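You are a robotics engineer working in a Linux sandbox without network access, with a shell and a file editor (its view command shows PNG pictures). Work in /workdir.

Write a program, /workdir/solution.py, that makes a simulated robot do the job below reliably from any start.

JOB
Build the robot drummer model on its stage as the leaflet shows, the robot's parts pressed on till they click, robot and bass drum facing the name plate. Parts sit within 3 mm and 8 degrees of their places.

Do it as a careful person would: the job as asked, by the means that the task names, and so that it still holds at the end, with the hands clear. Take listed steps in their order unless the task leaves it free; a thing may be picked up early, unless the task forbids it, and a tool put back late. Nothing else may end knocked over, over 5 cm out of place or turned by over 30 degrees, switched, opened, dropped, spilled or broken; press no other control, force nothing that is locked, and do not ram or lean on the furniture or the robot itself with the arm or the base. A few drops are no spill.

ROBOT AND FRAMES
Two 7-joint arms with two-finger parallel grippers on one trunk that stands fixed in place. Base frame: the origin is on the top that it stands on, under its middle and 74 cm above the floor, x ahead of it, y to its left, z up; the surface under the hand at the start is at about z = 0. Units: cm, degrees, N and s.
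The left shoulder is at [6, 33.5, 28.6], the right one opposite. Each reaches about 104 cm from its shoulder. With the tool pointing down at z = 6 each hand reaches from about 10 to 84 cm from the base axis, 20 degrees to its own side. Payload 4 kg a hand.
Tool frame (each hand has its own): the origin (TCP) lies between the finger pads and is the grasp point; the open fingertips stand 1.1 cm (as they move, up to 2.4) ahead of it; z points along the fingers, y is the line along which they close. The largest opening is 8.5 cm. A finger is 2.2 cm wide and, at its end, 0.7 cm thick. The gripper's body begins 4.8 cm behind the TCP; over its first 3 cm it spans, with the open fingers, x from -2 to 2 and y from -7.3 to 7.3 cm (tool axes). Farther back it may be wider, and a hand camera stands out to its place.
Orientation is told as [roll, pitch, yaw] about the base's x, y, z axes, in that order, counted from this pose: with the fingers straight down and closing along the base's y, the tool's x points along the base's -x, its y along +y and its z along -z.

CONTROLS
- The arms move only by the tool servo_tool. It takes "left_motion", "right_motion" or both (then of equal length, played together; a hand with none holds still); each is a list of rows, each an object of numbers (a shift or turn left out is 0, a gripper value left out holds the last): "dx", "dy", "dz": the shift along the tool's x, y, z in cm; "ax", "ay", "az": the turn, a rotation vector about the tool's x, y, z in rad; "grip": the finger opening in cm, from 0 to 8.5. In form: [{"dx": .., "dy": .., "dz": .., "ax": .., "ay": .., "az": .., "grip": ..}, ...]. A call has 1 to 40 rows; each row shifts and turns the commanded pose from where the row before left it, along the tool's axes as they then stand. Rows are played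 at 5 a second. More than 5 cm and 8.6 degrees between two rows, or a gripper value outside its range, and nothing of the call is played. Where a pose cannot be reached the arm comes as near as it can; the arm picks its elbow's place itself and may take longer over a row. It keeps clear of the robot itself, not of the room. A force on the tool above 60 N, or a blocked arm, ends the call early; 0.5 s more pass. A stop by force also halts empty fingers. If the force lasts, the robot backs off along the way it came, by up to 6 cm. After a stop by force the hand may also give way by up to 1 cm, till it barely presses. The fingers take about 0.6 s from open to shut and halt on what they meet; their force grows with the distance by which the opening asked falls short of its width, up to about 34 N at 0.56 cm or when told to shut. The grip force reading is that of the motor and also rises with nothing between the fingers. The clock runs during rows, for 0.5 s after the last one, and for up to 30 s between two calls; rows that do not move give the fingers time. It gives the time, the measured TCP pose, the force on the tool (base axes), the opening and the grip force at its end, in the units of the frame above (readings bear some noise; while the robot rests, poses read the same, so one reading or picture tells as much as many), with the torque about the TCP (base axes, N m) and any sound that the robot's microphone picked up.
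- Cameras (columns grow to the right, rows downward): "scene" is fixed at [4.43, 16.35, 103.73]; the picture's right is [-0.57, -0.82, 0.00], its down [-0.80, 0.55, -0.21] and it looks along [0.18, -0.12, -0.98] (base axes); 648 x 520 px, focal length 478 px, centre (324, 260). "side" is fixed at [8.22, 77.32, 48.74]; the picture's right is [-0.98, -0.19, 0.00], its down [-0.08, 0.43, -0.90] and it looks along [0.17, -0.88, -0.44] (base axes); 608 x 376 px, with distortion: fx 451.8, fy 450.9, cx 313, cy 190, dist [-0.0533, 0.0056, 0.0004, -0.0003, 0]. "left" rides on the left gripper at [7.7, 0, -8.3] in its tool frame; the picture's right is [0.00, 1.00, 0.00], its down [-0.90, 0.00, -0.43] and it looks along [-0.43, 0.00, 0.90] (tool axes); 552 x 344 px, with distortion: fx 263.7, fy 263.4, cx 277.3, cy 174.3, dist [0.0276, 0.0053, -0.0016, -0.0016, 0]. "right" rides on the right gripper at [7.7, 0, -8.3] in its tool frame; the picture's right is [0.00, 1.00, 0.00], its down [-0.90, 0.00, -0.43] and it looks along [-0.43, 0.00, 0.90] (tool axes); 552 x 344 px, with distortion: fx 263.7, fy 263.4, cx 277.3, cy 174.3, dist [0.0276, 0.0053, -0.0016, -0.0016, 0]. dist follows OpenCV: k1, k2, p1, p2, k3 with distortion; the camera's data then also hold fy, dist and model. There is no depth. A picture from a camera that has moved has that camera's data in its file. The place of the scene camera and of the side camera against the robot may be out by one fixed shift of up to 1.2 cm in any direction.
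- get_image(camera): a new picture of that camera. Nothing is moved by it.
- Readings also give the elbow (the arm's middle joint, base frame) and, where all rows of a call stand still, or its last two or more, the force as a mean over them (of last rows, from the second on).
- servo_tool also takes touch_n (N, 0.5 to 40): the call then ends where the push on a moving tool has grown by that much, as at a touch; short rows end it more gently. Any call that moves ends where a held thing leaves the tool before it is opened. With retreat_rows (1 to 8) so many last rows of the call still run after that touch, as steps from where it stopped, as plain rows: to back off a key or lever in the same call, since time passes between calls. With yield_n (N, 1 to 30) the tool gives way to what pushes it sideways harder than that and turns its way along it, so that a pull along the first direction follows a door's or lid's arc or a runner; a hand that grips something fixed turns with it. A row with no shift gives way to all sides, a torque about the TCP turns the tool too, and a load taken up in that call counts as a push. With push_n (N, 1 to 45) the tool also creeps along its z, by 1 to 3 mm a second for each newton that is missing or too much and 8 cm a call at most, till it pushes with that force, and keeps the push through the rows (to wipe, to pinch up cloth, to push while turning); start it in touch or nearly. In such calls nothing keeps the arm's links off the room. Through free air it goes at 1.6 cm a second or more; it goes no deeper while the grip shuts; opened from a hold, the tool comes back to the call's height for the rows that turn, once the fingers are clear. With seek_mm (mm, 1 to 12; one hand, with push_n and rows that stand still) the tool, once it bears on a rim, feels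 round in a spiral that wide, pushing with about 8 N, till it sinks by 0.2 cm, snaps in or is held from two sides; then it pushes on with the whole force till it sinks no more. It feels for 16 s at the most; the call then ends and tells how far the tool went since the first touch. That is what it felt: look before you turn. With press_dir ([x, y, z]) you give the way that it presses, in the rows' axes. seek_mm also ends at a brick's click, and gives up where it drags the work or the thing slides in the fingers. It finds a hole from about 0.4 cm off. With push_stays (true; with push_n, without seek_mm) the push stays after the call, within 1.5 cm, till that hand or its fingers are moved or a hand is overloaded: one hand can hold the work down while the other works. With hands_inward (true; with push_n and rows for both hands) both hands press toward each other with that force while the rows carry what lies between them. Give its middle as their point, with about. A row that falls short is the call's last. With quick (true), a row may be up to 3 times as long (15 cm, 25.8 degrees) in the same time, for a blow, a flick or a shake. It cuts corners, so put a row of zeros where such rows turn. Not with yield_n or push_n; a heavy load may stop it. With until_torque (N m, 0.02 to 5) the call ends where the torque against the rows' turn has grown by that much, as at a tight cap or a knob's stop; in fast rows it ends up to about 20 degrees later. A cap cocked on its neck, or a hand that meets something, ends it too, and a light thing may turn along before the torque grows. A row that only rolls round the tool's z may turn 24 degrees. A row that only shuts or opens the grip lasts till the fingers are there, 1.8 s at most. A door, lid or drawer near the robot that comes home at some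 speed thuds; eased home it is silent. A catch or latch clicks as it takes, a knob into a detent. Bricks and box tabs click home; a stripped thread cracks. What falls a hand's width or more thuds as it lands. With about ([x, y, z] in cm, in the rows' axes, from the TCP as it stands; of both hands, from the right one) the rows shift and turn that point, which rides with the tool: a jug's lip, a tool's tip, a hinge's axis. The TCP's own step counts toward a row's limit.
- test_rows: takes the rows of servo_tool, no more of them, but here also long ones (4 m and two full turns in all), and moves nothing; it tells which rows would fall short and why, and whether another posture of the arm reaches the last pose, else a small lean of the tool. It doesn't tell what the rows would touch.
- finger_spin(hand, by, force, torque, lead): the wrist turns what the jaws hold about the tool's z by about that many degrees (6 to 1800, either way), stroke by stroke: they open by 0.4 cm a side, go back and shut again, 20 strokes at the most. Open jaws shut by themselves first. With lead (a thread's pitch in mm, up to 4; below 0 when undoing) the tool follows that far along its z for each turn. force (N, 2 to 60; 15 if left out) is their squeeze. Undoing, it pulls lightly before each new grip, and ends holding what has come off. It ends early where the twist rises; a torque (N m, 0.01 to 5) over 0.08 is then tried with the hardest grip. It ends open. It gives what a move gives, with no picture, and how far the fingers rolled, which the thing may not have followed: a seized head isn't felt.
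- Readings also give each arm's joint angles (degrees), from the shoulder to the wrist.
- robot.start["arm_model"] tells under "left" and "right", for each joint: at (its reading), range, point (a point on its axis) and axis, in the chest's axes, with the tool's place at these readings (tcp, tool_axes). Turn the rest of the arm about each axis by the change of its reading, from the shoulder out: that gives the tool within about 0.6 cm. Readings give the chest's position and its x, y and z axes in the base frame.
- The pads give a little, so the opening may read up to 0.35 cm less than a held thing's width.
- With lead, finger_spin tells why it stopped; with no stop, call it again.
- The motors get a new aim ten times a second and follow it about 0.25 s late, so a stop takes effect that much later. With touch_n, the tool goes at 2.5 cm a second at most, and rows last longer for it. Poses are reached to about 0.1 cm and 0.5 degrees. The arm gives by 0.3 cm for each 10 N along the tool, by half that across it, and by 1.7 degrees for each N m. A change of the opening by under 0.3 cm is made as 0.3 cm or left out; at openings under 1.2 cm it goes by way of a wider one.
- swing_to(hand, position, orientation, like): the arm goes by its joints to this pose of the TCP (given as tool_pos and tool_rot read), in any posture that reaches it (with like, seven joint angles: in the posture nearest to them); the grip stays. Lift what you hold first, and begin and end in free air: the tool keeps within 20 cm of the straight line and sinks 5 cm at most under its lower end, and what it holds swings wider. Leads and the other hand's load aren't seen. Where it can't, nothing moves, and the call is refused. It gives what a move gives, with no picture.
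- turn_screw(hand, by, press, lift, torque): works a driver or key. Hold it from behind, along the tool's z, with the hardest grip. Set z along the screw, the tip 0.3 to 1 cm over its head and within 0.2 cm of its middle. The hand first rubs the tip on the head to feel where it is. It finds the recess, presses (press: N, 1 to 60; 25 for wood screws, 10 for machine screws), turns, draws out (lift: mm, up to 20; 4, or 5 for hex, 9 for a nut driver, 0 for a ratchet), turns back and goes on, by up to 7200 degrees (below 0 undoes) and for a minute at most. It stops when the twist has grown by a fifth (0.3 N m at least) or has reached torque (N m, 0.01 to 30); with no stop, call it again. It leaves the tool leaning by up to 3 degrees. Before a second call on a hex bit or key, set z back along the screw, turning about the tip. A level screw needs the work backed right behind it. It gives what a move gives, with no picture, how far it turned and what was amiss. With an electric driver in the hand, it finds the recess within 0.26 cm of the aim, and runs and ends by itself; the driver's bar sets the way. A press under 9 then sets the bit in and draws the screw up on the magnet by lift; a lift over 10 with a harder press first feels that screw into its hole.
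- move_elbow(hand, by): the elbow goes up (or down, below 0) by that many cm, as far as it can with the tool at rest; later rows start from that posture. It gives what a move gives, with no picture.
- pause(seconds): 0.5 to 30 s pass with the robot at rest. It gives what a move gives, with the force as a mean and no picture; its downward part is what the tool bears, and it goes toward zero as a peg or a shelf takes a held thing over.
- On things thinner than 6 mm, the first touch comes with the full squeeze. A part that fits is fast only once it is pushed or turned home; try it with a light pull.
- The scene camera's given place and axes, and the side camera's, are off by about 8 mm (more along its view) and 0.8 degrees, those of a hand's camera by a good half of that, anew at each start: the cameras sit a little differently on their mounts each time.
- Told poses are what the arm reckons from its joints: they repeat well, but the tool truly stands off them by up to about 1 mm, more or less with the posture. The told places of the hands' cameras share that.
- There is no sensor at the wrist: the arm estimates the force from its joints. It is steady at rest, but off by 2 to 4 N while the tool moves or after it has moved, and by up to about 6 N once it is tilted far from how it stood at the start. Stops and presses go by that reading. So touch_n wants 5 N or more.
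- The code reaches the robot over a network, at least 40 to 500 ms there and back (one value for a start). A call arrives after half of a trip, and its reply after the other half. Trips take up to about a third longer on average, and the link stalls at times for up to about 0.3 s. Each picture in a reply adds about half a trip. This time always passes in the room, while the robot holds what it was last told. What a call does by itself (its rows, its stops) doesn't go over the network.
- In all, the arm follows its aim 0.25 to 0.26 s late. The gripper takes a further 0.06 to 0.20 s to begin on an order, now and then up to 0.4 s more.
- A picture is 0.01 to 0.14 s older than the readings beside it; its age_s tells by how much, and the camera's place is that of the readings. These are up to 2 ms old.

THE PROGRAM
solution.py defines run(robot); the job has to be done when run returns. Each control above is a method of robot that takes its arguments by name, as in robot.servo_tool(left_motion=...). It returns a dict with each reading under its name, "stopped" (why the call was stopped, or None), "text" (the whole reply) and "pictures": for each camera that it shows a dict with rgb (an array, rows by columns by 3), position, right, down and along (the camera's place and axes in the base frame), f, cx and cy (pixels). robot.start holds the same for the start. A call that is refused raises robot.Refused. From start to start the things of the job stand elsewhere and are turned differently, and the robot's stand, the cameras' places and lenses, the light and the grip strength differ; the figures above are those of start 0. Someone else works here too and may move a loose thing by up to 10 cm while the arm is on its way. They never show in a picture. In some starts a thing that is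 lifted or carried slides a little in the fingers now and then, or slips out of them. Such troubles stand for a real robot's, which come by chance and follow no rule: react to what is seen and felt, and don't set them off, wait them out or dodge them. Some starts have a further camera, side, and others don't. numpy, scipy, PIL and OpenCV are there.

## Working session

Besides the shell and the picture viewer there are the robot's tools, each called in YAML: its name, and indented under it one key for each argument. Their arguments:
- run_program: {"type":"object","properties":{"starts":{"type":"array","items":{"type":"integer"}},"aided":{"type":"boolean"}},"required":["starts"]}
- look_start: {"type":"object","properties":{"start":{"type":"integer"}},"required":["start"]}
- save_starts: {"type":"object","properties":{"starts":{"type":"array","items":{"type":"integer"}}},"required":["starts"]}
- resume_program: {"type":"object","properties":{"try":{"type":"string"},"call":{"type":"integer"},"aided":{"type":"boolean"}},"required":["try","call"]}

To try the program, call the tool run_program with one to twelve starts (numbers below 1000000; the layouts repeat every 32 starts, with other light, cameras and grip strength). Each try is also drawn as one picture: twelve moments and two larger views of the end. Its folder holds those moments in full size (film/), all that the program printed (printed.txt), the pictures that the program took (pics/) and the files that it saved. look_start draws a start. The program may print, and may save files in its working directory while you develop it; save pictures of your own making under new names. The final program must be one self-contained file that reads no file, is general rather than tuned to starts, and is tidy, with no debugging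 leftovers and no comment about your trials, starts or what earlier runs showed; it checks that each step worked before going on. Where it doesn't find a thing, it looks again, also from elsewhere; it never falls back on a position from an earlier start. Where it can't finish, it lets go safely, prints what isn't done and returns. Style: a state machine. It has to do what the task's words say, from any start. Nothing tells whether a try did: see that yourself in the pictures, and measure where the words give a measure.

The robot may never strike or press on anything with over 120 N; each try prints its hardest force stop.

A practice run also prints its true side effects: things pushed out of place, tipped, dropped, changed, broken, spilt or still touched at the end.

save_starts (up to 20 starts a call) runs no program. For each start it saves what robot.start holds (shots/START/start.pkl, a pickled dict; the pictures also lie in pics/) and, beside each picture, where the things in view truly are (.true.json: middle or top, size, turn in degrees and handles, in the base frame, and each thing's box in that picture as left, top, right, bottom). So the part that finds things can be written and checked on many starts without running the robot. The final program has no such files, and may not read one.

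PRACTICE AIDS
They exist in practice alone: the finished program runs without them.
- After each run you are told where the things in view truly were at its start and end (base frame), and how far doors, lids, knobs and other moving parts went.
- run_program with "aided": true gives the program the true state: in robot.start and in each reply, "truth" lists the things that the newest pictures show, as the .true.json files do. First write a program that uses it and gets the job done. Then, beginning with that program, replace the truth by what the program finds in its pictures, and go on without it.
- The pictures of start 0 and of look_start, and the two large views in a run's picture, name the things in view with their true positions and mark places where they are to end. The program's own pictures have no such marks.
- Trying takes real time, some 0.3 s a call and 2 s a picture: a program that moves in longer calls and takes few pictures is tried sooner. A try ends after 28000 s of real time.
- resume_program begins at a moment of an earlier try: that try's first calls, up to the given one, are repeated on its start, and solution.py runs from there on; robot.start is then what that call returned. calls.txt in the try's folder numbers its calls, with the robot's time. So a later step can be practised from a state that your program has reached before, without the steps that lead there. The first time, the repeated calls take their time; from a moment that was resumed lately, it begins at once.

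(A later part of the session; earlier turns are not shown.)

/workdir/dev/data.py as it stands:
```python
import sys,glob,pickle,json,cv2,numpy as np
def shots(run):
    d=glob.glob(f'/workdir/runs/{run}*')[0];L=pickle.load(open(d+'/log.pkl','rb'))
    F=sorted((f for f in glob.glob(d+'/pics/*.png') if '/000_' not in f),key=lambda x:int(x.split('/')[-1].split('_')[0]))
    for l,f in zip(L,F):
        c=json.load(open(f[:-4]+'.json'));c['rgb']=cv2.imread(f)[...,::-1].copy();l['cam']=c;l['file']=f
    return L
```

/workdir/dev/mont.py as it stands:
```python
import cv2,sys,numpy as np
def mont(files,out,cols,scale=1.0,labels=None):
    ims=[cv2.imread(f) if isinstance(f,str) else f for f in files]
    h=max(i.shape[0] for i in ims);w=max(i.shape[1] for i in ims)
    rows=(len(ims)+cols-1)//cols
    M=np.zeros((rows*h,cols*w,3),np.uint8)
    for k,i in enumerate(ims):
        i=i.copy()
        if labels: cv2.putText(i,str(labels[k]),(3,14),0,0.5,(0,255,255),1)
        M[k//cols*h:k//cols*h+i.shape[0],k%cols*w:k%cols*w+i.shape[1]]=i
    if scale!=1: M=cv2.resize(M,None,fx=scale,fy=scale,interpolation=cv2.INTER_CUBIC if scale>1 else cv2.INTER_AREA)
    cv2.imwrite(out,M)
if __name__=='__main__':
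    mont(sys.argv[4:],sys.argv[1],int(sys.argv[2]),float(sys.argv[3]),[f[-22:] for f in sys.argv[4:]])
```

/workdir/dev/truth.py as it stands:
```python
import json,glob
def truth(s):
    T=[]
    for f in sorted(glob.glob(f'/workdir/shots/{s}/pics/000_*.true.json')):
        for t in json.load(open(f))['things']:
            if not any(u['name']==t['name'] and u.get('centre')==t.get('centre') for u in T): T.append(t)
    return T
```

```bash
cd /workdir && cat dev/src/30_vision.py dev/src/35_search.py
```

```text
# ------------------------------------------------------------------------------------------- pictures

# Per colour class: log red/green, log blue/green and log brightness against the board, and their spreads.
PALETTE = np.array([[-0.45, -0.25, 0.0, 0.09, 0.06, 0.4],
                    [0.2, -0.25, 0.1, 0.07, 0.07, 0.3],
                    [-0.5, 0.25, 0.0, 0.2, 0.1, 0.45],
                    [0.95, -0.05, -0.3, 0.3, 0.12, 0.45],
                    [0.28, -0.9, 0.3, 0.12, 0.35, 0.45],
                    [0.04, -0.12, 0.7, 0.04, 0.05, 0.2],
                    [0.0, -0.01, 0.3, 0.05, 0.05, 0.35],
                    [0.0, 0.0, -0.7, 0.09, 0.08, 0.35]])
# How often a piece of each colour shows as each class.
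SHOWS_AS = np.vstack([0.84 * np.eye(8) + 0.02, [0.14, 0.06, 0.02, 0.03, 0.02, 0.15, 0.43, 0.15],
                      [0.05, 0.02, 0.02, 0.02, 0.02, 0.25, 0.52, 0.1],
                      [0.2, 0.08, 0.04, 0.01, 0.3, 0.02, 0.03, 0.32]])
CONTRASTS = np.float32([[0.2, 1, -0.5], [0.25, -1, -0.5], [0.15, 0, 1]])


def camera_pose(data):
    return pose(data['position'], Rotation.from_matrix(np.array([data['right'], data['down'], data['along']]).T).as_matrix())


def tones(rgb):
    logs = np.log(np.float32(rgb) + 10)
    return np.stack([logs[..., 0] - logs[..., 1], logs[..., 2] - logs[..., 1], np.log(np.float32(rgb).mean(-1) + 10)], -1)


class Picture:
    """A picture from a hand camera, freed of distortion, with the grippers that may hide things in it."""

    def __init__(self, hand, data, screens):
        self.hand, self.screens = hand, screens
        self.told = camera_pose(data)
        self.focal, self.middle = data['f'], np.array([data['cx'], data['cy']])
        self.size = np.array(data['rgb'].shape[1::-1])
        lens = np.array([[data['f'], 0, data['cx']], [0, data.get('fy', data['f']), data['cy']], [0, 0, 1]])
        ideal = np.array([[data['f'], 0, data['cx']], [0, data['f'], data['cy']], [0, 0, 1]])
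        maps = cv2.initUndistortRectifyMap(lens, np.array(data.get('dist', [0.0] * 5)), None, ideal, self.size, cv2.CV_32FC1)
        self.rgb = cv2.remap(np.uint8(data['rgb']), *maps, cv2.INTER_CUBIC, borderMode=cv2.BORDER_REPLICATE)

    @property
    def camera(self):
        return self.told @ self.hand.mount

    def project(self, points, camera=None):
        """Pixels of the points, and whether they are in the picture."""
        camera = self.camera if camera is None else camera
        local = (points - camera[:3, 3]) @ camera[:3, :3]
        pixels = self.focal * local[..., :2] / np.maximum(local[..., 2:], 0.1) + self.middle
        return pixels, (local[..., 2] > 3) & ((pixels > 6) & (pixels < self.size - 7)).all(-1)

    def classes(self):
        """The chance of each colour class at each pixel, in 255ths. The board, if in view, sets the white balance."""
        tone = tones(cv2.GaussianBlur(self.rgb, (3, 3), 0.6))
        board = tone[(np.abs(tone[..., :2] - PALETTE[GREEN, :2]) < (0.2, 0.15)).all(-1)]
        if len(board) > 8000:
            self.hand.tint = np.median(board[:, :2], 0) - PALETTE[GREEN, :2]
        tone -= np.float32([*self.hand.tint, np.median((board if len(board) > 3000 else tone)[..., 2])])
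        misfit = np.stack([((tone - row[:3]) ** 2) @ row[3:] ** -2 for row in np.float32(PALETTE)], -1)
        odds = (1 + misfit / 6) ** -4.5 / np.float32(PALETTE[:, 3:].prod(1))
        return np.uint8(255 * odds / odds.sum(-1, keepdims=True) + 0.5)

    def edges(self):
        """The strength of the edge at each pixel, as a complex number at twice the angle of the edge."""
        channels = np.float32(self.rgb) @ CONTRASTS
        across, down = (ndimage.gaussian_filter(channels, (1, 1, 0), order=order) for order in ((0, 1, 0), (1, 0, 0)))
        power = np.sum(across ** 2 + down ** 2, -1)
        edges = np.stack([down ** 2 - across ** 2, -2 * across * down], -1).sum(-2) / (power + 5)[..., None]
        return (cv2.GaussianBlur(edges, None, 1.2) - 0.7 * cv2.GaussianBlur(edges, None, 8)).view(np.complex64).ravel()


def blocked(origin, points, solids, margin=0.1):
    """Which of the points are hidden from the origin by any of the solids (shape, pose)."""
    hidden = np.zeros(len(points), bool)
    reach, rays = length(points - origin), unit(points - origin)
    for shape, frame in solids:
        towards = carry(frame, shape.centre[None])[0] - origin
        along = rays @ towards
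        near = ~hidden & (towards @ towards - along ** 2 < shape.radius ** 2) & (along - shape.radius < reach)
        if near.any():
            hits = shape.hits(carry(inverse(frame), origin[None]), rays[near] @ frame[:3, :3], margin).min(0)
            hidden[near] = hits < reach[near] - 0.3 - 3 * margin
    return hidden


def outline(picture, camera, shape, frame, solids):
    """Points on the visible edges of a shape: places, outward normals, their pieces and the colours beside them."""
    points, normals, owners, outside = shape.contour(carry(inverse(frame), camera[None, :3, 3])[0])
    points, normals = carry(frame, points), normals @ frame[:3, :3].T
    keep = picture.project(points, camera)[1]
    keep[keep] = ~blocked(camera[:3, 3], points[keep], solids)
    return points[keep], normals[keep], owners[keep], outside[keep]


def find_edges(picture, pixels, normals, inside, outside, reach):
    """Searches along each normal for the edge between the two colours: offsets in pixels, and their weights."""
    steps = np.arange(-reach - 3, reach + 3.1, 0.5)
    grid = np.float32(pixels[:, None] + steps[:, None] * normals[:, None])
    profile = cv2.remap(np.float32(picture.rgb), grid, None, cv2.INTER_CUBIC, borderMode=cv2.BORDER_REPLICATE) @ CONTRASTS
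    slope = length(ndimage.gaussian_filter1d(profile, 1.3, axis=1, order=1)) * 2
    column, row = np.clip(np.int32(grid + 0.5), 0, picture.size - 1).transpose(2, 0, 1)
    inner = SHOWS_AS[inside]
    outer = np.where(outside[:, None] < 0, (1 - inner) / 7, SHOWS_AS[outside])
    belongs = np.einsum('isk,ik->is', picture.classes[row, column] / 255, inner / (inner + outer))
    fall = ndimage.correlate1d(belongs, np.array([1, 1, 2, 2, 1, 0, -1, -2, -2, -1, -1]) / 7, axis=1)
    peak = (slope >= np.roll(slope, 1, 1)) & (slope > np.roll(slope, -1, 1)) & (np.abs(steps) <= reach)
    merit = peak * slope / (slope + 6) * np.maximum(0.12 + fall, 0.01)
    best = np.clip((merit / (1 + (steps / reach) ** 2)).argmax(1), 1, len(steps) - 2)
    each = np.arange(len(best))
    before, at, after = (slope[each, best + k] for k in (-1, 0, 1))
    offsets = steps[best] + 0.25 * np.clip((before - after) / (before - 2 * at + after - 1e-6), -1, 1)
    return offsets, np.minimum(merit[each, best] * 2.5, 1)


class Guess:
    """A frame that the pictures are to settle, with how far (cm, degrees) it may be from its likeliest pose."""

    def __init__(self, likeliest, shifts, turns, parent=None, start=None):
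        self.parent = parent
        self.first = inverse(parent.pose) @ likeliest if parent else likeliest
        self.spread = np.r_[np.ones(3) * shifts, np.ones(3) * np.radians(turns)]
        self.change = EYE if start is None else inverse(likeliest) @ start

    @property
    def pose(self):
        return (self.parent.pose if self.parent else EYE) @ self.first @ self.change


def settle(models, pictures, solids, reaches=(6, 4, 3, 2), mounts=None):
    """Moves the guesses till the edges of the models (shape, guess, offset) lie on those in the pictures.

    Each picture's camera may give a little, the last one least; with mounts (a guess for each hand) the mounts give too.
    Returns, for each model and picture, the share of edge points that were found and their number.
    """
    wobbles = [Guess(EYE, 0.04 if picture is pictures[-1] else 0.08, 0.12) for picture in pictures]
    guesses = [guess for _, guess, _ in models] + wobbles + list((mounts or {}).values())
    columns = {guess: slice(6 * i, 6 * i + 6) for i, guess in enumerate(guesses)}
    firmness = np.concatenate([guess.spread for guess in guesses]) ** -2.0
    found, counts = np.zeros((2, len(models), len(pictures)))

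    def lever(frame, points, pulls):
        pulls = pulls @ frame[:3, :3]
        return np.c_[pulls, np.cross(carry(inverse(frame), points), pulls)]

    for reach in reaches:
        rows, gaps, weights = [np.zeros((0, len(firmness)))], [[]], [[]]
        placed = [(shape, guess.pose @ offset) for shape, guess, offset in models]
        for (m, (shape, guess, _)), (p, picture) in itertools.product(enumerate(models), enumerate(pictures)):
            camera = picture.camera @ (mounts[picture.hand].pose if mounts else EYE) @ wobbles[p].pose
            others = [*solids, *picture.screens, *placed[:m], *placed[m + 1:]]
            points, normals, owners, outside = outline(picture, camera, *placed[m], others)
            found[m, p], counts[m, p] = 0, len(points)
            if not len(points):
                continue
            flat = (normals @ camera[:3, :3])[:, :2]
            pixels = picture.project(points, camera)[0]
            offsets, weight = find_edges(picture, pixels, unit(flat), shape.colours[owners], outside, reach)
            pulls = normals * (picture.focal / ((points - camera[:3, 3]) @ camera[:3, 2]) / length(flat))[:, None]
            row = np.zeros((len(points), len(firmness)))
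            for moved in filter(None, (guess, guess.parent)):
                row[:, columns[moved]] = lever(moved.pose, points, pulls)
            for moved in filter(None, (wobbles[p], mounts and mounts[picture.hand])):
                row[:, columns[moved]] = -lever(camera, points, pulls)
            rows.append(row), gaps.append(offsets), weights.append(weight)
            found[m, p] = np.mean(weight * (np.abs(offsets) < 1.2))
        rows, gaps, weights = np.vstack(rows), np.concatenate(gaps), np.concatenate(weights)
        changes = np.concatenate([to_motion(guess.change) for guess in guesses])
        step, scale = np.zeros(len(firmness)), reach
        for _ in range(4):
            weighted = rows.T * weights / (1 + ((gaps - rows @ step) / scale) ** 2)
            step = np.linalg.solve(weighted @ rows + np.diag(firmness), weighted @ gaps - firmness * changes)
            scale = max(scale / 2, reach / 4)
        for guess, span in columns.items():
            guess.change = guess.change @ from_motion(step[span])
    return found, counts


def share(found, counts):
    """The share of all the edge points that were found; it is low where there were few to look for."""
    return np.sum(found * counts) / (np.sum(counts) + 30)


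# --------------------------------------------------------------------------------------------- search


class Sight:
    """A picture set against the known solids: how far it sees, and how much each pixel speaks for each colour."""

    def __init__(self, picture, solids):
        self.picture, camera, size = picture, picture.camera, tuple(picture.size)
        self.eye = camera[:3, 3]
        self.lens = np.c_[np.diag([picture.focal] * 2 + [0])[:, :2], (*picture.middle + 0.5, 1)] @ inverse(camera)[:3]
        coarse = cv2.resize(picture.classes, None, fx=0.25, fy=0.25, interpolation=cv2.INTER_AREA)
        rows, columns = np.mgrid[:coarse.shape[0], :coarse.shape[1]] * 4 + 1.5
        rays = np.c_[(np.c_[columns.ravel(), rows.ravel()] - picture.middle) / picture.focal, np.ones(rows.size)] @ camera[:3, :3].T
        depth, known = np.full(len(rays), 500.0), np.zeros((len(rays), 8))
        for shape, frame in (*picture.screens, *solids):
            towards = carry(frame, shape.centre[None])[0] - self.eye
            near = np.flatnonzero(length(np.cross(rays, towards)) < (shape.radius + 0.2) * length(rays))
            hits = shape.hits(carry(inverse(frame), self.eye[None]), rays[near] @ frame[:3, :3])
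            nearest = hits.min(0) < depth[near]
            depth[near[nearest]], known[near[nearest]] = hits.min(0)[nearest], SHOWS_AS[shape.colours[hits.argmin(0)[nearest]]]
        ground = ndimage.gaussian_filter(np.float32(coarse), (10, 10, 0))
        ground[..., [BLUE, RED, YELLOW]] = 0
        ground = 0.84 * ground / (ground.sum(-1, keepdims=True) + 1) + 0.02
        ground = np.maximum(ground, ndimage.maximum_filter(known.reshape(ground.shape), (3, 3, 1)))
        classes = np.float32(picture.classes)
        usual = np.einsum('ijk,ijk->ij', classes, cv2.resize(np.float32(ground), size))
        self.evidence = np.int8(30 * np.log(classes @ np.float32(SHOWS_AS.T) / usual[..., None])).reshape(-1, len(SHOWS_AS))
        self.depth = np.float16(cv2.resize(ndimage.minimum_filter(depth.reshape(rows.shape), 2), size, interpolation=0)).ravel()

    def spots(self, frames, points):
        """Where each point at each pose falls in the picture, as a complex number; its pixel; and whether it is in sight."""
        width, height = self.picture.size.tolist()
        lenses = np.float32(self.lens @ frames)
        u, v, depth = np.moveaxis(lenses[..., :3] @ np.swapaxes(np.float32(points), -1, -2) + lenses[..., 3:], -2, 0)
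        u, v = u / np.maximum(depth, 1), v / np.maximum(depth, 1)
        seen = (depth > 3) & (u > 0) & (u < width) & (v > 0) & (v < height)
        pixels = (np.int32(v) * width + np.int32(u)) * seen
        return (u, v), pixels, seen & (depth < self.depth[pixels] + np.float32(0.6))

    def lookup(self, frames, points):
        return self.spots(frames, points)[1:]


def likeness(shape, frames, sights, count=260):
    """The evidence of colours and edges for the shape at each pose, judged from so many points."""
    points, colours = shape.skin[0][:count], shape.colours[shape.skin[2][:count]]
    strokes, lengths = shape.sketches
    strokes = strokes[:, :12 + count // 7]
    total = np.zeros(len(frames))
    for sight in sights:
        towards = np.einsum('ij,ijk->ik', sight.eye - frames[:, :3, 3], frames[:, :3, :3]) - shape.centre
        lines, nearness = (towards @ SIGHT_LINES.T).argmax(1), 20 / np.maximum(length(towards), 12)
        pixels, seen = sight.lookup(frames, points)
        total += nearness ** 2 * 260 / 30 * (shape.exposure[lines, :count] * seen * sight.evidence[pixels, colours]).mean(1)
        (u, v), pixels, seen = sight.spots(frames, strokes[lines].reshape(len(frames), -1, 3))
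        slant = (u[:, 1::2] - u[:, ::2] - 1j * (v[:, 1::2] - v[:, ::2])) ** 2
        agreement = (sight.picture.edges[pixels[:, ::2]] * slant).real / (np.abs(slant) + 1e-6)
        total += nearness * lengths[lines] * ((agreement - 0.05) * seen[:, ::2]).mean(1)
    return total


def facing(sights, point):
    """The nearest few of the sights that show a point."""
    return sorted((sight for sight in sights if sight.lookup(EYE, point[None])[1][0]), key=lambda sight: length(sight.eye - point))[:7]


def climb(score, frames, pivot, shifts, turns, random, rounds=5, tries=16):
    """Improves each pose by ever smaller random moves about a pivot in its frame. Returns them, the best first."""
    for shrink in 0.72 ** np.arange(rounds):
        moves = random.normal(size=(len(frames), tries, 6)) * shrink * np.r_[np.ones(3) * shifts, np.ones(3) * np.radians(turns)]
        moves *= random.random(moves.shape) < 0.6
        moves[:, 0] = 0
        trials = frames[:, None] @ pose(pivot) @ from_motion(moves) @ pose(-np.array(pivot))
        scores = score(trials.reshape(-1, 4, 4)).reshape(len(frames), tries)
        frames, scores = trials[np.arange(len(frames)), scores.argmax(1)], scores.max(1)
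    return frames[np.argsort(-scores)], -np.sort(-scores)


def find_sheet(sights, colours, x, y, plane, starts, random):
    """Slides a rectangle of these colours, given in a plane of its frame, to where the pictures show it.

    Returns its pose and how well the colours inside and just outside it agree, from -1 to 1.
    """
    grid = random.uniform((x[0] - 3, y[0] - 3, 0), (x[1] + 3, y[1] + 3, 0), (700, 3))
    signs = np.where((grid[:, 0] > x[0]) & (grid[:, 0] < x[1]) & (grid[:, 1] > y[0]) & (grid[:, 1] < y[1]), 1, -1)
    points = carry(plane, grid)
    shares = [sight.picture.classes[..., colours].sum(-1, dtype=np.int16).ravel() for sight in sights]

    def score(frames):
        total = views = 0
        for sight, share in zip(sights, shares):
            pixels, seen = sight.lookup(frames, points)
            total = total + (share[pixels] / np.float32(128) - 1) * seen
            views = views + seen
        return total / (views + 0.3) @ signs / len(signs)

    starts = starts[np.argsort(-score(starts))[:5]]
    frames, scores = climb(score, starts, (0, 0, 0), (2.5, 2.5, 0), (0, 0, 6), random, rounds=9)
    return frames[0], scores[0]


def blobs(sights, keys, solids):
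    """For each key, a tuple of colours: the places that show those colours from all sides, the surest first."""
    grid = np.moveaxis(np.mgrid[-5:64:0.6, -54:54:0.6, 0.5:10:0.6], 0, -1)
    points = grid.reshape(-1, 3)
    total, views = np.zeros((len(keys), len(points)), np.float32), np.zeros(len(points), np.float32)
    for sight in sights:
        pixels, seen = sight.lookup(EYE, points)
        views += seen
        for row, key in zip(total, keys):
            row += sight.evidence[:, key].max(1)[pixels] * seen
    found = {}
    for row, key in zip(total / 30 / (views + 1), keys):
        hot = np.flatnonzero((row > 0.7) & (views > 1))
        for shape, frame in solids:
            hot = hot[shape.distance(carry(inverse(frame), points[hot])) > 0.35]
        solid = np.zeros_like(row)
        solid[hot] = row[hot]
        hot = hot[np.argsort(-(ndimage.uniform_filter(solid.reshape(grid.shape[:3]), 3).ravel() + solid)[hot])]
        found[key] = apart(points[hot], 16)
    return found


def apart(points, count):
    """The first few of the points that are not over one another."""
    kept = []
    while len(points) and len(kept) < count:
        kept.append(points[0])
        points = points[length(points[:, :2] - points[0, :2]) > 3]
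    return kept
```

```bash
cd /workdir && cat dev/dv.py dev/log.py dev/sm.py && ls runs | tail -20 && sed -n 1,90p runs/022_start21*/log.txt
```

```text
import sys,time; sys.path[:0]=['/workdir','/workdir/dev']
import glob,re,types,pickle
import numpy as np,cv2
np.set_printoptions(precision=2,suppress=True,linewidth=170)
S=types.ModuleType('S');exec(compile(''.join(open(f).read() for f in sorted(glob.glob('/workdir/dev/src/[0-9]*.py'))),'/workdir/tmp/lib.py','exec'),S.__dict__)
open('/workdir/tmp/lib.py','w').write(''.join(open(f).read() for f in sorted(glob.glob('/workdir/dev/src/[0-9]*.py'))))
from data import shots
from mont import mont
from truth import truth
class H:
    def __init__(s,n): s.name=n;s.mount=np.eye(4)
def pics(run):
    hands={n:H(n) for n in ('left','right')};L=shots(run)
    for l in L:
        l['pic']=S.Picture(hands[l['hand']],l['cam'],[(S.gripper(l['widths'][n]),l['tools'][n]) for n in hands])
    return L,hands
COL=[(0,255,0),(0,128,255),(255,255,0),(255,0,255),(0,0,255),(0,255,255),(255,255,255),(0,255,0),(0,100,255),(255,0,255)]
def draw(pic,placed,centre=None,size=110,scale=4,solids=(),rot=True):
    cam=pic.camera
    if centre is None: centre=pic.project(S.carry(placed[0][1],placed[0][0].centre[None]))[0][0]
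    M=np.array([[scale,0,scale*(size/2-centre[0])],[0,scale,scale*(size/2-centre[1])]],float)
    im=cv2.warpAffine((255*(pic.rgb[...,::-1]/255.)**.8).astype(np.uint8),M,(int(size*scale),int(size*scale)),flags=cv2.INTER_CUBIC)
    for i,(sh,fr) in enumerate(placed):
        P,N,a,b=S.outline(pic,cam,sh,fr,[*solids,*pic.screens,*placed[:i],*placed[i+1:]])
        if not len(P): continue
        uv=pic.project(P)[0]@M[:,:2].T+M[:,2]
        for q,c in zip(uv,sh.colours[a]): cv2.circle(im,(int(q[0]*16),int(q[1]*16)),16,COL[c],-1,cv2.LINE_AA,4)
    return cv2.rotate(im,cv2.ROTATE_180) if rot else im
def calibrate(L,hands,T0,shape,reaches=(14,10,7,5,3,2,2)):
    g=S.Guess(T0,(1,1,.01),(.02,.02,3));m={h:S.Guess(S.EYE,.6,.6) for h in hands.values()}
    P=[l['pic'] for l in L]
    f,c=S.settle([(shape,g,S.EYE)],P,[],reaches,m)
    for h in m: h.mount=h.mount@m[h].pose
    return g.pose,f
def mo(T):
    v=S.to_motion(T);return np.r_[v[:3],np.degrees(v[3:])]

def oldpics(run,hands):
    import json
    out=[]
    for f in sorted(glob.glob(f'/workdir/runs/{run}*/pics/*.png')):
        n=f[:-4].split('_')[-1]
        if n not in hands or '/000_' in f: continue
        c=json.load(open(f[:-4]+'.json'));c['rgb']=cv2.imread(f)[...,::-1].copy()
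        cam=S.pose((7.7,0,-8.3),S.axes((-.4304,0,.9026),(0,1,0)))
        out.append(dict(pic=S.Picture(hands[n],c,[(S.gripper(8.5),S.camera_pose(c)@S.inverse(cam))]),file=f,n=f.split('/')[-1][:3]))
    return out
def true_pose(t,shape):
    return S.pose(t['centre'])@S.turn(S.Z,t['yaw'])@S.pose(-shape.centre*(1,1,0)-(0,0,t['size'][2]/2))
def fitdims(src,call,groups,rounds=(4,3,2,2,2),sig=.15,fixed=()):
    """groups: (pictures, Guess, solids). src: function source."""
    lits=[];
    for li,line in enumerate(src.split('\n')):
        for m in re.finditer(r'(?<![\w.])\d+\.\d+',line): lits.append((li,m.start(),m.end(),float(m.group())))
    keys=sorted({(l[0],l[3]) for l in lits if l[3] not in fixed and '#fix' not in src.split('\n')[l[0]]});x0=np.array([k[1] for k in keys]);x=x0.copy()
    def text(x,fmt='%.5f'):
        L=src.split('\n')
        for li,a,b,v in lits[::-1]:
            if (li,v) in keys: L[li]=L[li][:a]+fmt%x[keys.index((li,v))]+L[li][b:]
        return '\n'.join(L)
    def build(x):
        ns=dict(S.__dict__);exec(text(x),ns);return eval(call,ns)
    for reach in rounds:
        sh=build(x);D=[(build(x+d),build(x-d)) for d in np.eye(len(x))*.004]
        n=len(x)+6*len(groups);A=[];b=[];W=[]
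        for gi,(P,g,sol) in enumerate(groups):
            S.settle([(sh,g,S.EYE)],P,sol,(reach+1,reach))
            for p in P:
                cam=p.camera;pts,nor,own,out=S.outline(p,cam,sh,g.pose,[*sol,*p.screens])
                if not len(pts): continue
                flat=(nor@cam[:3,:3])[:,:2];o,w=S.find_edges(p,p.project(pts)[0],S.unit(flat),sh.colours[own],out,reach)
                pull=nor*(p.focal/((pts-cam[:3,3])@cam[:3,2])/S.length(flat))[:,None]@g.pose[:3,:3];loc=S.carry(S.inverse(g.pose),pts)
                J=np.zeros((len(pts),n));J[:,len(x)+6*gi:len(x)+6*gi+6]=np.c_[pull,np.cross(loc,pull)]
                for k in np.unique(own):
                    m=own==k;V=sh.pieces[k].points;dn=S.length(loc[m][:,None]-V);sup=pull[m]@V.T;sup=(sup-sup.max(1,keepdims=True))/S.length(pull[m])[:,None]
                    ww=np.exp(sup/.01)/(dn+.02);ww/=ww.sum(1,keepdims=True)
                    for j,(a,c) in enumerate(D):
                        dV=(a.pieces[k].points-c.pieces[k].points)/.008
                        if np.abs(dV).max()>1e-3: J[m,j]=((ww@dV)*pull[m]).sum(1)
                A.append(J);b.append(o);W.append(w)
        A=np.vstack(A);b=np.concatenate(b);W=np.concatenate(W)
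        fi=np.r_[np.full(len(x),sig),np.concatenate([g.spread for _,g,_ in groups])]**-2.;c0=np.r_[x-x0,np.concatenate([S.to_motion(g.change) for _,g,_ in groups])];st=np.zeros(n)
        for sc in (reach,reach/2,reach/3,reach/3):
            wt=A.T*W/(1+((b-A@st)/sc)**2);Hs=wt@A+np.diag(fi);st=np.linalg.solve(Hs,wt@b-fi*c0)
        x=x+st[:len(x)]
        for gi,(_,g,_) in enumerate(groups): g.change=g.change@S.from_motion(st[len(x)+6*gi:][:6])
    print(text(x,'%.2f'),'\n  med res %.2f'%np.median(np.abs(b)))
    return build(x)
def source(name,f='/workdir/dev/src/21_parts.py'):
    s=open(f).read();a=s.index(f'def {name}(');return s[a:s.index('\n\n\n',a)]
_R={}
def run13(n):
    if n not in _R:
        L,h=pics(f'013_start{n}');M=pickle.load(open('/workdir/tmp/mounts.pkl','rb'))[f'013_start{n}']
        for k in h: h[k].mount=M[k]
        _R[n]=(L,h)
    return _R[n]
def part_groups(n,name,idx,held,shape,yaw_fix=0,round_=False):
    """on-table group and held group"""
    L,h=run13(n)
    def tp(l,near=None):
        ts=[t for t in l['truth'] if t['name']==name]
        if not ts: return None
        cam=l['pic'].camera
        t=min(ts,key=lambda t:S.angle(S.unit(np.array(t['centre'])-cam[:3,3]),cam[:3,2]))
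        return S.pose(t['centre'])@S.turn(S.Z,t['yaw']+yaw_fix)@S.pose(-shape.centre*(1,1,0)-(0,0,t['size'][2]/2)),t
    G=[]
    T,t=tp(L[idx[0]]);G.append(([L[i]['pic'] for i in idx],S.Guess(T,(.3,.3,.15),(.5,.5,.1 if round_ else 5)),[]))
    if held:
        T,t2=tp(L[held[0]]) or tp(L[held[1]]);G.append(([L[i]['pic'] for i in held],S.Guess(T,(.3,.3,.2),(3,3,.1 if round_ else 5)),[]))
    return G
def show(G,shape,out='/workdir/tmp/a.png',size=110,scale=3.4,cols=4):
    mont([draw(p,[(shape,g.pose)],size=size,scale=scale*1.,rot=False) for P,g,_ in G for p in P],out,cols)
def wire(pic,placed,scale=1.5,gamma=.6):
    im=cv2.resize(pic.rgb[...,::-1].copy(),None,fx=scale,fy=scale,interpolation=cv2.INTER_CUBIC)
    im=(255*(im/255.)**gamma).astype(np.uint8)
    for sh,fr in placed:
      for p in sh.pieces:
        P=S.carry(fr,p.points);loc=(P-pic.camera[:3,3])@pic.camera[:3,2]
        if loc.min()<2: continue
        uv=pic.project(P)[0]*scale
        cv2.polylines(im,[cv2.convexHull(np.int32(uv))],True,(0,255,0),1,cv2.LINE_AA)
    return im
def replies(run):
    d=glob.glob(f'/workdir/runs/{run}')[0];out=[]
    with open(d+'/replies.pkl','rb') as f:
        while True:
            try: out.append(pickle.load(f))
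            except EOFError: break
    return out
def decode(r):
    if isinstance(r,dict):
        r=dict(r);r['pictures']={c:{**p,'rgb':cv2.imdecode(p['rgb'],1)} for c,p in r['pictures'].items()}
    return r
class Replay:
    class Refused(Exception): pass
    class End(BaseException): pass
    def __init__(s,run,stop=None,start=0):
        s.R=replies(run);s.start=decode(s.R[0][2]);s.i=start;s.stop=stop or len(s.R)
    def __getattr__(s,name):
        def call(**k):
            s.i+=1
            if s.i>=min(s.stop,len(s.R)): raise s.End()
            n,_,r=s.R[s.i]
            if n!=name: raise s.End(f'diverged at {s.i}: {n} vs {name}')
            if isinstance(r,str): raise s.Refused(r)
            return decode(r)
        return call
def all_pictures(run,upto=None):
    """cell and the pictures of a run, without replaying the program"""
    rp=Replay(run);cell=S.Cell(rp);P=[]
    for i,(n,k,r) in enumerate(rp.R):
        if n=='get_image':
            rp.i=i-1;p=[h for h in cell.hands if h.name==k['camera']][0].picture();p.n=i;p.truth=r.get('truth');p.clock=cell.reading['clock'];P.append(p)
            if upto and len(P)>=upto: break
        elif isinstance(r,dict): cell.reading=r
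    return cell,P
CLS=np.array([(60,140,60),(60,100,150),(255,120,0),(0,0,255),(0,230,255),(220,255,255),(150,150,150),(30,30,30)],np.uint8)
def classmap(p): return CLS[p.classes.argmax(-1)]
NAMES={'legs':'seated robot legs','torso':'robot torso','right arm':'robot arm','left arm':'robot arm','head':'robot head','snare drum':'model snare drum','floor tom':'model floor tom','bass drum':'model bass drum','large tom':'large model tom','small tom':'small model tom',"large cymbal's stand":'model cymbal stand',"small cymbal's stand":'model cymbal stand','large cymbal':'large model cymbal','small cymbal':'small model cymbal'}
def room(n):
    cell,P=all_pictures(f'015_start{n}');sc=S.Scene(cell);st,bo,le,m=pickle.load(open('/workdir/tmp/rooms.pkl','rb'))[n]
    sc.stage.pose,sc.leaflet.pose,sc.unseen.pose=st,le,None;sc.board.pose=sc.furniture.pose=sc.rack.pose=bo
    for h,k in zip(cell.hands,m): h.mount=k
    return cell,sc,P
def versus(part,T,tr):
    c=S.carry(T,part.shape.centre[None])[0];ts=[t for t in tr if t['name']==NAMES[part.name]]
    if not ts: return 'no truth',False
    t=min(ts,key=lambda t:S.length(c-t['centre']));d=S.length(c-t['centre']);tilt=S.angle(T[:3,2],S.Z);yaw=np.degrees(np.arctan2(T[1,0],T[0,0]))
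    dy=0 if part.kind.is_round else (yaw-t['yaw']+180)%360-180
    return 'd %.2f tilt %3.0f/%3.0f dyaw %4.0f'%(d,tilt,t['tilt'],dy),d<.7 and abs(tilt-t['tilt'])<12 and (abs(dy)<12 or t['tilt']>40)
def staged(n,k):
    cell,sc,P=room(n)
    for p,T in zip(sc.parts,pickle.load(open(f'/workdir/tmp/parts{n}.pkl','rb'))): p.pose=T
    for p in sc.parts[:k]: p.pose=p.seat;p.seated=True
    return cell,sc,S.Planner(cell),sc.parts[k]
def why(cell,hand,part,frame,top=8):
    G,W,C=part.kind.grasps;T=(frame@part.kind.spins[:,None]@G).reshape(-1,4,4);W=np.tile(W,len(part.kind.spins))
    tilt=S.angle(T[:,:3,2],-S.Z);lee=np.min([hand.leeway(f) for f in (T,T@S.BACK,S.LIFT@T)],0);ok=(tilt<72)&(lee>4);print(hand.name,'tilt ok',(tilt<72).sum(),'reach ok',ok.sum())
    idx=np.flatnonzero(ok);things=[t for t in cell.things if t.pose is not None and t is not part];R=np.full((len(things),len(idx)),9.)
    for i,t in enumerate(things):
        for w in np.unique(W[idx]):
            m=W[idx]==w;t0=T[idx[m]]
            for f,sp in ((t0,0),(t0,S.SPARE),(t0@S.shift(z=-2.5),S.SPARE),(t0@S.BACK,S.SPARE),(S.LIFT@t0,0)):
                R[i,m]=np.minimum(R[i,m],cell.clearance(hand,f,w+sp,skip=[o for o in cell.things if o is not t]))
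    for j in np.argsort(-R.min(0))[:top]: print('   g',idx[j]%len(G),'w',W[idx[j]],'tilt %d lee %d'%(tilt[idx[j]],lee[idx[j]]),[(things[i].name,round(float(R[i,j]),2)) for i in np.argsort(R[:,j])[:2]])
def replay(run,stop=None,folder=None):
    import os;folder=folder or '/workdir/tmp';S.pickle=pickle;S.time=time
    exec(open('/workdir/dev/log.py').read(),S.__dict__);S._logged(folder)
    class R(Replay):
        def __getattr__(s,name):
            f=Replay.__getattr__(s,name)
            def call(**k):
                s.n=s.i+1;return f(**k)
            return call
    rp=R(run,stop);rp.n=0;b=S.Builder(rp)
    try: b.run()
    except Replay.End as e: print('end',e)
    return b
def snaps(run):
    out=[]
    with open(glob.glob(f'/workdir/runs/{run}')[0]+'/snaps.pkl','rb') as f:
        while True:
            try: out.append(pickle.load(f))
            except EOFError: return out
class Past:
    """a run's replies and snapshots; at(n) gives a Builder in the state that began last before call n"""
    def __init__(s,run):
        s.rp=Replay(run);s.R=s.rp.R;s.snaps=snaps(run);s.b=S.Builder(s.rp)
    def reading(s,n,move=True):
        while s.R[n][0]=='get_image' or not isinstance(s.R[n][2],dict): n-=1
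        holds={h:h.hold for h in s.b.cell.hands if h.load and move};s.b.cell.reading=s.R[n][2]
        for h,k in holds.items(): h.load.pose=h.tool@k
    def picture(s,n):
        c=s.b.cell;old=c.reading;keep=[(h.load,h.load.pose) for h in c.hands if h.load];s.reading(n);s.rp.i=n-1
        p=[h for h in c.hands if h.name==s.R[n][1]['camera']][0].picture();p.n=n;c.reading=old
        for l,T in keep: l.pose=T
        return p
    def pictures(s,a,b): return [s.picture(n) for n in range(a,b+1) if s.R[n][0]=='get_image']
    def load(s,sn,pictures=False):
        b=s.b;sc=b.scene;vars(b).update(sn['builder']);b.part=None if sn['part'] is None else sc.parts[sn['part']]
        b.hand=next((h for h in b.cell.hands if h.name==sn['hand']),None)
        for t,d in zip(b.cell.things,sn['things']): vars(t).update({k:v for k,v in d.items() if k in('pose','seated','clicked','done','certain','tries')})
        for h,d in zip(b.cell.hands,sn['hands']): vars(h).update({k:v for k,v in d.items() if k!='hold'});h.first_hold=d.get('first_hold',d.get('hold'));h.load=None if d['load'] is None else sc.parts[d['load']]
        s.reading(sn['n'],False)
        if pictures:
            for p,L in zip(sc.parts,sn['pictures']): p.pictures=[s.picture(n) for n in L if n] if p is b.part else []
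        return b
    def at(s,n,state=None,pictures=False): return s.load([sn for sn in s.snaps if sn['n']<=n and state in(None,sn['state'])][-1],pictures)
def why_path(c,hand,end,w,count=8):
    ld=hand.load and (hand.load.shape,hand.hold);start=hand.aim;sr,er=c.clearance(hand,np.array([start,end]),w,ld,[hand.load])
    import collections;K=collections.Counter()
    for k,d in enumerate(c.detours(hand,start,end)):
        path=start[None];res=None
        for stop in [*d,end]:
            if np.allclose(stop,path[-1],atol=1e-3): continue
            legs=[S.glide(path[-1],stop,l) for l in (0,1)];ok=[l for l in legs if hand.leeway(l).min()>min(hand.leeway(start[None])[0]-1,0)]
            if not ok:
                j=hand.posture(legs[0])[0];res='joint%d'%(1+np.minimum(j-S.JOINT_LOW,S.JOINT_HIGH-j).min(0).argmin()),'';break
            path=np.concatenate([path,ok[0]])
        else:
            want=np.minimum(1.7,np.min([h+.1*np.maximum(S.length(path[:,:3,3]-t[:3,3])-6,0) for h,t in((sr,start),(er,end))],0))-.2
            R={t.name:(c.clearance(hand,path,w,ld,[o for o in c.things if o is not t])-want) for t in c.things if t.pose is not None and t is not hand.load}
            n=min(R,key=lambda n:R[n].min());res=n if R[n].min()<0 else 'OK','%.2f at %s'%(R[n].min(),path[R[n].argmin(),:3,3].round())
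        K[res[0]]+=1
        if k<count: print('  ',k,*res,end=';')
    print('\n  ',K)


# ---- dev only: logging and snapshots
def _snapshot(b,state):
    sc=b.scene;idx=lambda p:None if p is None else sc.parts.index(p)
    plain=lambda o:{k:v for k,v in vars(o).items() if v is None or isinstance(v,(int,float,bool,str,np.ndarray,np.generic))}
    return dict(n=vars(b.cell.robot).get('n',0),state=state,part=idx(b.part),hand=b.hand and b.hand.name,builder={k:v for k,v in plain(b).items() if k not in('part','hand')},
        things=[plain(t) for t in b.cell.things],pictures=[[vars(q).get('n') for q in p.pictures] for p in sc.parts],
        hands=[{**plain(h),'load':idx(h.load)} for h in b.cell.hands],clock=b.cell.reading['clock'])


def _logged(folder='.'):
    f=open(folder+'/log.txt','w');g=open(folder+'/snaps.pkl','wb');np.set_printoptions(precision=2,suppress=True,linewidth=200);st={}
    def log(*a): print('%4.0f #%d'%(st['b'].cell.reading['clock'],vars(st['b'].cell.robot).get('n',0)),*a,file=f,flush=True)
    def wrap(cls,name,before=None,after=None):
        if not hasattr(cls,name): return
        old=getattr(cls,name)
        def new(self,*a,**k):
            if cls is Builder: st['b']=self
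            c=before(self,*a,**k) if before else None
            try: r=old(self,*a,**k)
            except Setback as e:
                if cls is Builder and name.upper() in State.__members__: log('  !!',e)
                raise
            if after: after(self,r,c,*a,**k)
            return r
        setattr(cls,name,new)
    def mo(T): v=to_motion(T);return np.r_[v[:3],np.degrees(v[3:])]
    def enter(b,n):
        pickle.dump(_snapshot(b,n.upper()),g);g.flush()
        if n!='choose': log(n.upper(),b.part.name if b.part else '',b.hand.name if b.hand else '')
    for s in State:
        wrap(Builder,s.name.lower(),lambda b,n=s.name.lower(): enter(b,n))
    wrap(Hand,'picture',None,lambda h,r,c: setattr(r,'n',vars(h.cell.robot).get('n',0)))
    wrap(Builder,'close_on',None,lambda b,r,c,hand,grasp,width: log('   grip',hand.name,'at',b.part.pose[:3,3],'g',grasp[:3,3],grasp[:3,2],'w %.2f/%.2f'%(hand.width,width),'tilt %.0f'%angle(hand.tool[:3,2],-Z)))
    wrap(Scene,'locate_load',lambda s,h,*p:h.hold,lambda s,r,c,h,*p: log('   load',r,'%.2f'%st['share'],mo(pose(c[:3,3]*0,c[:3,:3])@inverse(c)@h.hold@pose(rotation=c[:3,:3].T))))
    wrap(Scene,'refine',lambda s,p,q:p.pose,lambda s,r,c,p,q: log('   refine',r,'%.2f'%st['share'],mo(inverse(c)@p.pose)))
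    wrap(Scene,'measure',lambda s,P,Q:(s.stage.pose,st.update(sh=[])),lambda s,r,c,P,Q: log('   measure',len(Q),np.array(st['sh']),'stage',mo(inverse(c[0])@s.stage.pose)[[0,1,5]],*[mo(inverse(p.seat)@p.pose) for p in P]))
    wrap(Scene,'confirm',None,lambda s,r,c,p,*a: log('   confirm',p.name,r,'%.2f'%st['share'],p.certain,mo(p.pose) if p.pose is not None else None) if st['b'].part else None)
    wrap(Scene,'find_parts',None,lambda s,r,c,P,Q: log('   found',[(p.name,p.pose is not None) for p in P if p.pose is None or not p.certain]))
    wrap(Hand,'push',lambda h,*F,**k:h.tool,lambda h,r,c,*F,**k: log('   push',F,k,h.tool[:3,3]-c[:3,3],h.cell.sounds,h.read('contact_force'),'h %.2f'%h.load.misfit[1] if h.load else ''))
    wrap(Hand,'servo',None,lambda h,r,c,*a,**k: r and log('   stop',h.name,r.replace('stopped in ','').replace(': the force on the tool changed by as much as was asked','')[:90 if 'as was asked' not in r else 8],h.tool[:3,3],h.read('contact_force'),'h %.2f'%h.load.misfit[1] if h.load else ''))
    wrap(Cell,'try_to_go',None,lambda s,r,c,h,e,*a: r or log('   no way',h.name,e[:3,3],e[:3,2]))
    wrap(Scene,'watch',None,lambda s,r,c,h: log('   watch',(h.other.tool@h.other.camera)[:3,3]-h.load.seat[:3,3],'own',(h.tool@h.camera)[:3,3]-h.load.seat[:3,3]))
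    old=share
    def sh(*a): v=old(*a);st['share']=v;st.setdefault('sh',[]).append(v);return v
    globals()['share']=sh
    return log


def run(robot):
    log=_logged();b=Builder(Recorder(robot))
    b.run()
    log('END',b.setbacks,time.process_time())
    print('clock %.0f setbacks %d'%(b.cell.reading['clock'],b.setbacks))
"""compact summary of logs: per part the states with their times, the seating numbers and troubles"""
import sys,re,glob
for pat in sys.argv[1:]:
  for d in sorted(glob.glob(f'/workdir/runs/{pat}')):
    L=open(d+'/log.txt').read().split('\n');print('==',d[14:]);cur=None;s=''
    for i,l in enumerate(L):
        m=re.match(r'\s*(\d+) #(\d+) ([A-Z_]+) (.*?) ?(left|right)?$',l)
        if m:
            t,n,st,part=m.groups()[:4]
            if part!=cur or st=='REVIEW': print(s) if s else 0;cur=part;s=f'{t:>4} #{n} {part[:9]}{part[-5:] if "stand" in part else ""}:'
            s+=' '+{'FIND':'f','PICK':'P','CARRY':'c','LINE_UP':'L','SEAT':'S','CHECK':'k','PRESS':'pr','PASS_ON':'PASS','RECOVER':''}.get(st,st)
        elif '!!' in l: s+=' !!'+l.split('!!')[1][:38]+'#'+l.split('#')[1].split()[0]
        elif ' grip ' in l: s+='(%s %s t%s)'%(l.split('grip ')[1][0],re.search(r'w (\S+)',l).group(1),l.split()[-1])
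        elif ' stop ' in l and ' h ' in l: s+=' h'+l.split()[-1]
        elif ' push ' in l: s+=' p'+re.search(r'\((\d+)',l).group(1)+('*' if 'snap' in l else '')+('>'+l.split()[-1] if ' h ' in l else '')
        elif 'no way' in l: s+='~'
        elif ' measure ' in l and st=='LINE_UP': s+='.'
        elif ' confirm ' in l and st=='FIND': s+='i'
    print(s)
015_start4
015_start6
015_start7
016_start14
017_start14
018_start0
018_start3
019_start0
019_start3
020_start0
020_start1
020_start11
020_start3
021_start0
022_start11
022_start15
022_start21
022_start4
022_start6
022_start7
   0 #0 SURVEY  
  86 #42    found [('torso', True), ('left arm', True), ('head', True)]
  86 #42 FIND legs 
  86 #42 PICK legs 
 124 #46    refine True 0.69 [ 0.04  0.01  0.01  0.1  -0.12 -0.2 ]
 130 #49    grip right at [ 44.91 -40.57   0.91] g [0.   0.18 5.  ] [ 0.   -0.17 -0.98] w 3.61/3.60 tilt 10
 131 #50 CARRY legs right
 131 #51    load True 0.64 [-0.    0.03 -0.03  0.06 -0.26  0.16]
 158 #62    watch [-18.12   4.78   7.73] own [ 9.1  -0.07 15.33]
 158 #62 LINE_UP legs right
 158 #64    load True 0.60 [-0.11  0.02  0.03  0.08 -0.26 -0.35]
 158 #64    measure 2 [0.59 0.59] stage [0.02 0.08 0.01] [ 0.   -0.15  3.46 -0.25  0.27  0.12]
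 162 #68    load True 0.59 [ 0.    0.04  0.03 -0.38  0.02  0.04]
 162 #68    measure 2 [0.57 0.58] stage [ 0.01 -0.   -0.01] [ 0.03  0.07  1.24  0.36 -0.29  0.38]
 162 #68 SEAT legs right
 167 #70    stop right row 13 ( [43.52 -7.6   7.64] [-1.1 -0.1  1.4] h 0.14
 169 #71    push (28,) {} [ 0.01  0.06 -0.13] snap [-6.  -5.6 29.2] h 0.01
 169 #73    load True 0.55 [-0.11 -0.05  0.07  0.22 -0.39  0.21]
 169 #73    measure 2 [0.55 0.53] stage [-0.04  0.    0.03] [ 0.01  0.03  0.03 -0.12 -0.13 -0.1 ]
 173 #75 CHECK legs right
 173 #77    measure 2 [0.56 0.57] stage [ 0.05 -0.01 -0.03] [ 0.01  0.05  0.06  0.13 -0.05 -0.15]
 173 #77 FIND torso right
 235 #118    confirm torso True 0.50 False [ 43.97 -32.07   0.97   0.36  -0.19 -89.76]
 255 #128    confirm torso True 0.43 True [ 44.01 -32.02   0.97   0.38  -0.41 -90.02]
 255 #128 PICK torso right
 267 #137    refine True 0.74 [ 0.02 -0.   -0.03 -0.13  0.03 -0.06]
 273 #140    grip right at [ 44.   -32.04   0.95] g [-0.19  0.    3.97] [ 0.17  0.   -0.98] w 2.81/2.85 tilt 10
 274 #141 CARRY torso right
 274 #142    load True 0.63 [-0.03 -0.04 -0.05  0.45 -0.43  0.26]
 292 #153    watch [-23.5   -0.12   9.41] own [ 0.49  7.83 14.07]
 292 #153 LINE_UP torso right
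 292 #155    load True 0.67 [-0.    0.08  0.02 -0.3   0.18 -0.17]
 292 #155    measure 2 [0.67 0.68 0.61] stage [-0.02  0.04 -0.19] [1.29 0.55 3.18 0.68 0.36 0.32] [-0.01 -0.02  0.05 -0.23 -0.11 -0.32]
 294 #159    load True 0.66 [-0.01  0.02 -0.   -0.09 -0.12 -0.02]
 294 #159    measure 2 [0.66 0.67 0.62] stage [ 0.01 -0.01  0.01] [ 1.12  0.55  2.83  0.04  0.58 -0.13] [-0.   -0.01  0.05 -0.11 -0.12 -0.39]
 298 #163    load True 0.66 [ 0.01  0.06  0.01 -0.09 -0.2   0.16]
 298 #163    measure 2 [0.66 0.66 0.64] stage [-0.01 -0.01  0.01] [ 1.04  0.64  2.58  0.32  0.93 -0.7 ] [-0.   -0.01  0.05 -0.16 -0.17 -0.31]
 300 #167    load True 0.66 [ 0.02  0.06  0.05 -0.18  0.03  0.15]
 300 #167    measure 2 [0.66 0.66 0.62] stage [-0.02  0.01  0.01] [ 0.97  0.55  2.37  0.35  0.92 -0.82] [ 0.   -0.01  0.05 -0.17 -0.08 -0.28]
 304 #171    load True 0.66 [ 0.02  0.03 -0.01 -0.27 -0.1   0.03]
 304 #171    measure 2 [0.67 0.65 0.63] stage [ 0.01 -0.01 -0.01] [ 0.89  0.68  2.19  0.38  0.82 -1.39] [ 0.   -0.01  0.05 -0.08 -0.06 -0.28]
 306 #172   !! it does not hold still over its peg
 306 #172 RECOVER torso right
 307 #175    measure 2 [0.67] stage [ 0.05 -0.11 -0.01]
 307 #175 CARRY torso right
 307 #176    load True 0.61 [ 0.03  0.09  0.04 -0.32  0.37  0.05]
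 317 #187   !! the right arm fell short of its path
 317 #187 RECOVER torso right
 317 #189    measure 2 [0.67] stage [0.01 0.   0.  ]
 317 #189 CARRY torso right
 317 #190    load True 0.61 [-0.02  0.03 -0.08 -0.09 -0.25 -0.12]
 327 #201   !! the right arm fell short of its path
 327 #201 RECOVER torso right
 327 #203    measure 2 [0.67] stage [-0.01  0.01 -0.02]
 327 #203 CARRY torso right
 327 #204    load True 0.62 [-0.   -0.01  0.03  0.    0.1  -0.07]
 327 #204 SET_DOWN torso right
 342 #214    stop right row 15 ( [ 41.01 -29.35   4.93] [-1.  -0.2  2. ] h -6.31
 345 #216 FIND torso right
 395 #253    confirm torso True 0.45 False [  40.99  -29.52    1.02    0.71   -0.33 -130.4 ]
 410 #265    confirm torso True 0.44 False [  41.05  -29.53    1.01    0.67   -0.41 -130.64]
 419 #272    confirm torso True 0.44 True [  41.    -29.55    0.99    0.64   -0.38 -130.6 ]
 419 #272 PICK torso right
 428 #278    refine True 0.73 [-0.02  0.01 -0.03 -0.05  0.05 -0.  ]
 434 #281    grip right at [ 41.02 -29.54   0.96] g [-0.19  0.    3.97] [ 0.17  0.   -0.98] w 2.81/2.85 tilt 10
 436 #282 CARRY torso right
 436 #283    load True 0.69 [-0.04 -0.03 -0.01  0.46 -0.49 -0.08]
 453 #297   !! the right arm fell short of its path
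 453 #297 RECOVER torso right
 453 #299    measure 2 [0.74] stage [-0.08  0.1   0.1 ]
 453 #299 CARRY torso right
 453 #300    load True 0.61 [-0.05  0.02 -0.06 -0.05 -0.05  0.17]
 467 #309    watch [-18.88   0.12   7.76] own [ 0.62  7.83 14.36]
 467 #309 LINE_UP torso right
 467 #311    load True 0.64 [ 0.01  0.    0.1   0.12 -0.01  0.11]
 467 #311    measure 2 [0.69 0.64 0.6 ] stage [ 0.05  0.03 -0.07] [ 1.13  0.29  3.45 -0.09  0.46 -2.06] [ 0.   -0.01  0.01 -0.09  0.01 -0.3 ]
 470 #315    load True 0.65 [-0.01  0.08 -0.01 -0.46 -0.17  0.07]
 470 #315    measure 2 [0.68 0.65 0.59] stage [-0.02  0.    0.01] [ 1.03  0.46  3.16  0.31  0.31 -2.15] [ 0.   -0.    0.   -0.19  0.05 -0.25]
 473 #319    load True 0.66 [ 0.06  0.03 -0.01 -0.09  0.18  0.11]
 473 #319    measure 2 [0.69 0.65 0.61] stage [0.   0.01 0.  ] [ 0.86  0.56  2.8   0.5   0.75 -2.  ] [ 0.   -0.01  0.01 -0.16  0.05 -0.39]
 476 #323    load True 0.65 [ 0.02  0.02 -0.03 -0.12  0.22  0.21]
 476 #323    measure 2 [0.7  0.65 0.6 ] stage [ 0.    0.   -0.01] [ 0.82  0.42  2.48  0.39  0.9  -1.77] [-0.   -0.    0.01 -0.21  0.05 -0.32]
 479 #327    load True 0.65 [ 0.02  0.06  0.06 -0.23  0.11 -0.07]
 479 #327    measure 2 [0.69 0.65 0.61] stage [-0.  0. -0.] [ 0.76  0.64  2.37  0.63  1.2  -1.98] [ 0.   -0.01  0.01 -0.21 -0.03 -0.32]
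 482 #329   !! it does not hold still over its peg
 482 #329 RECOVER torso right
 484 #332    measure 2 [0.7] stage [ 0.03 -0.06 -0.01]
 484 #332 CARRY torso right
 484 #333    load True 0.66 [ 0.04  0.03  0.03 -0.43  0.09 -0.02]
 500 #345   !! the right arm fell short of its path
```

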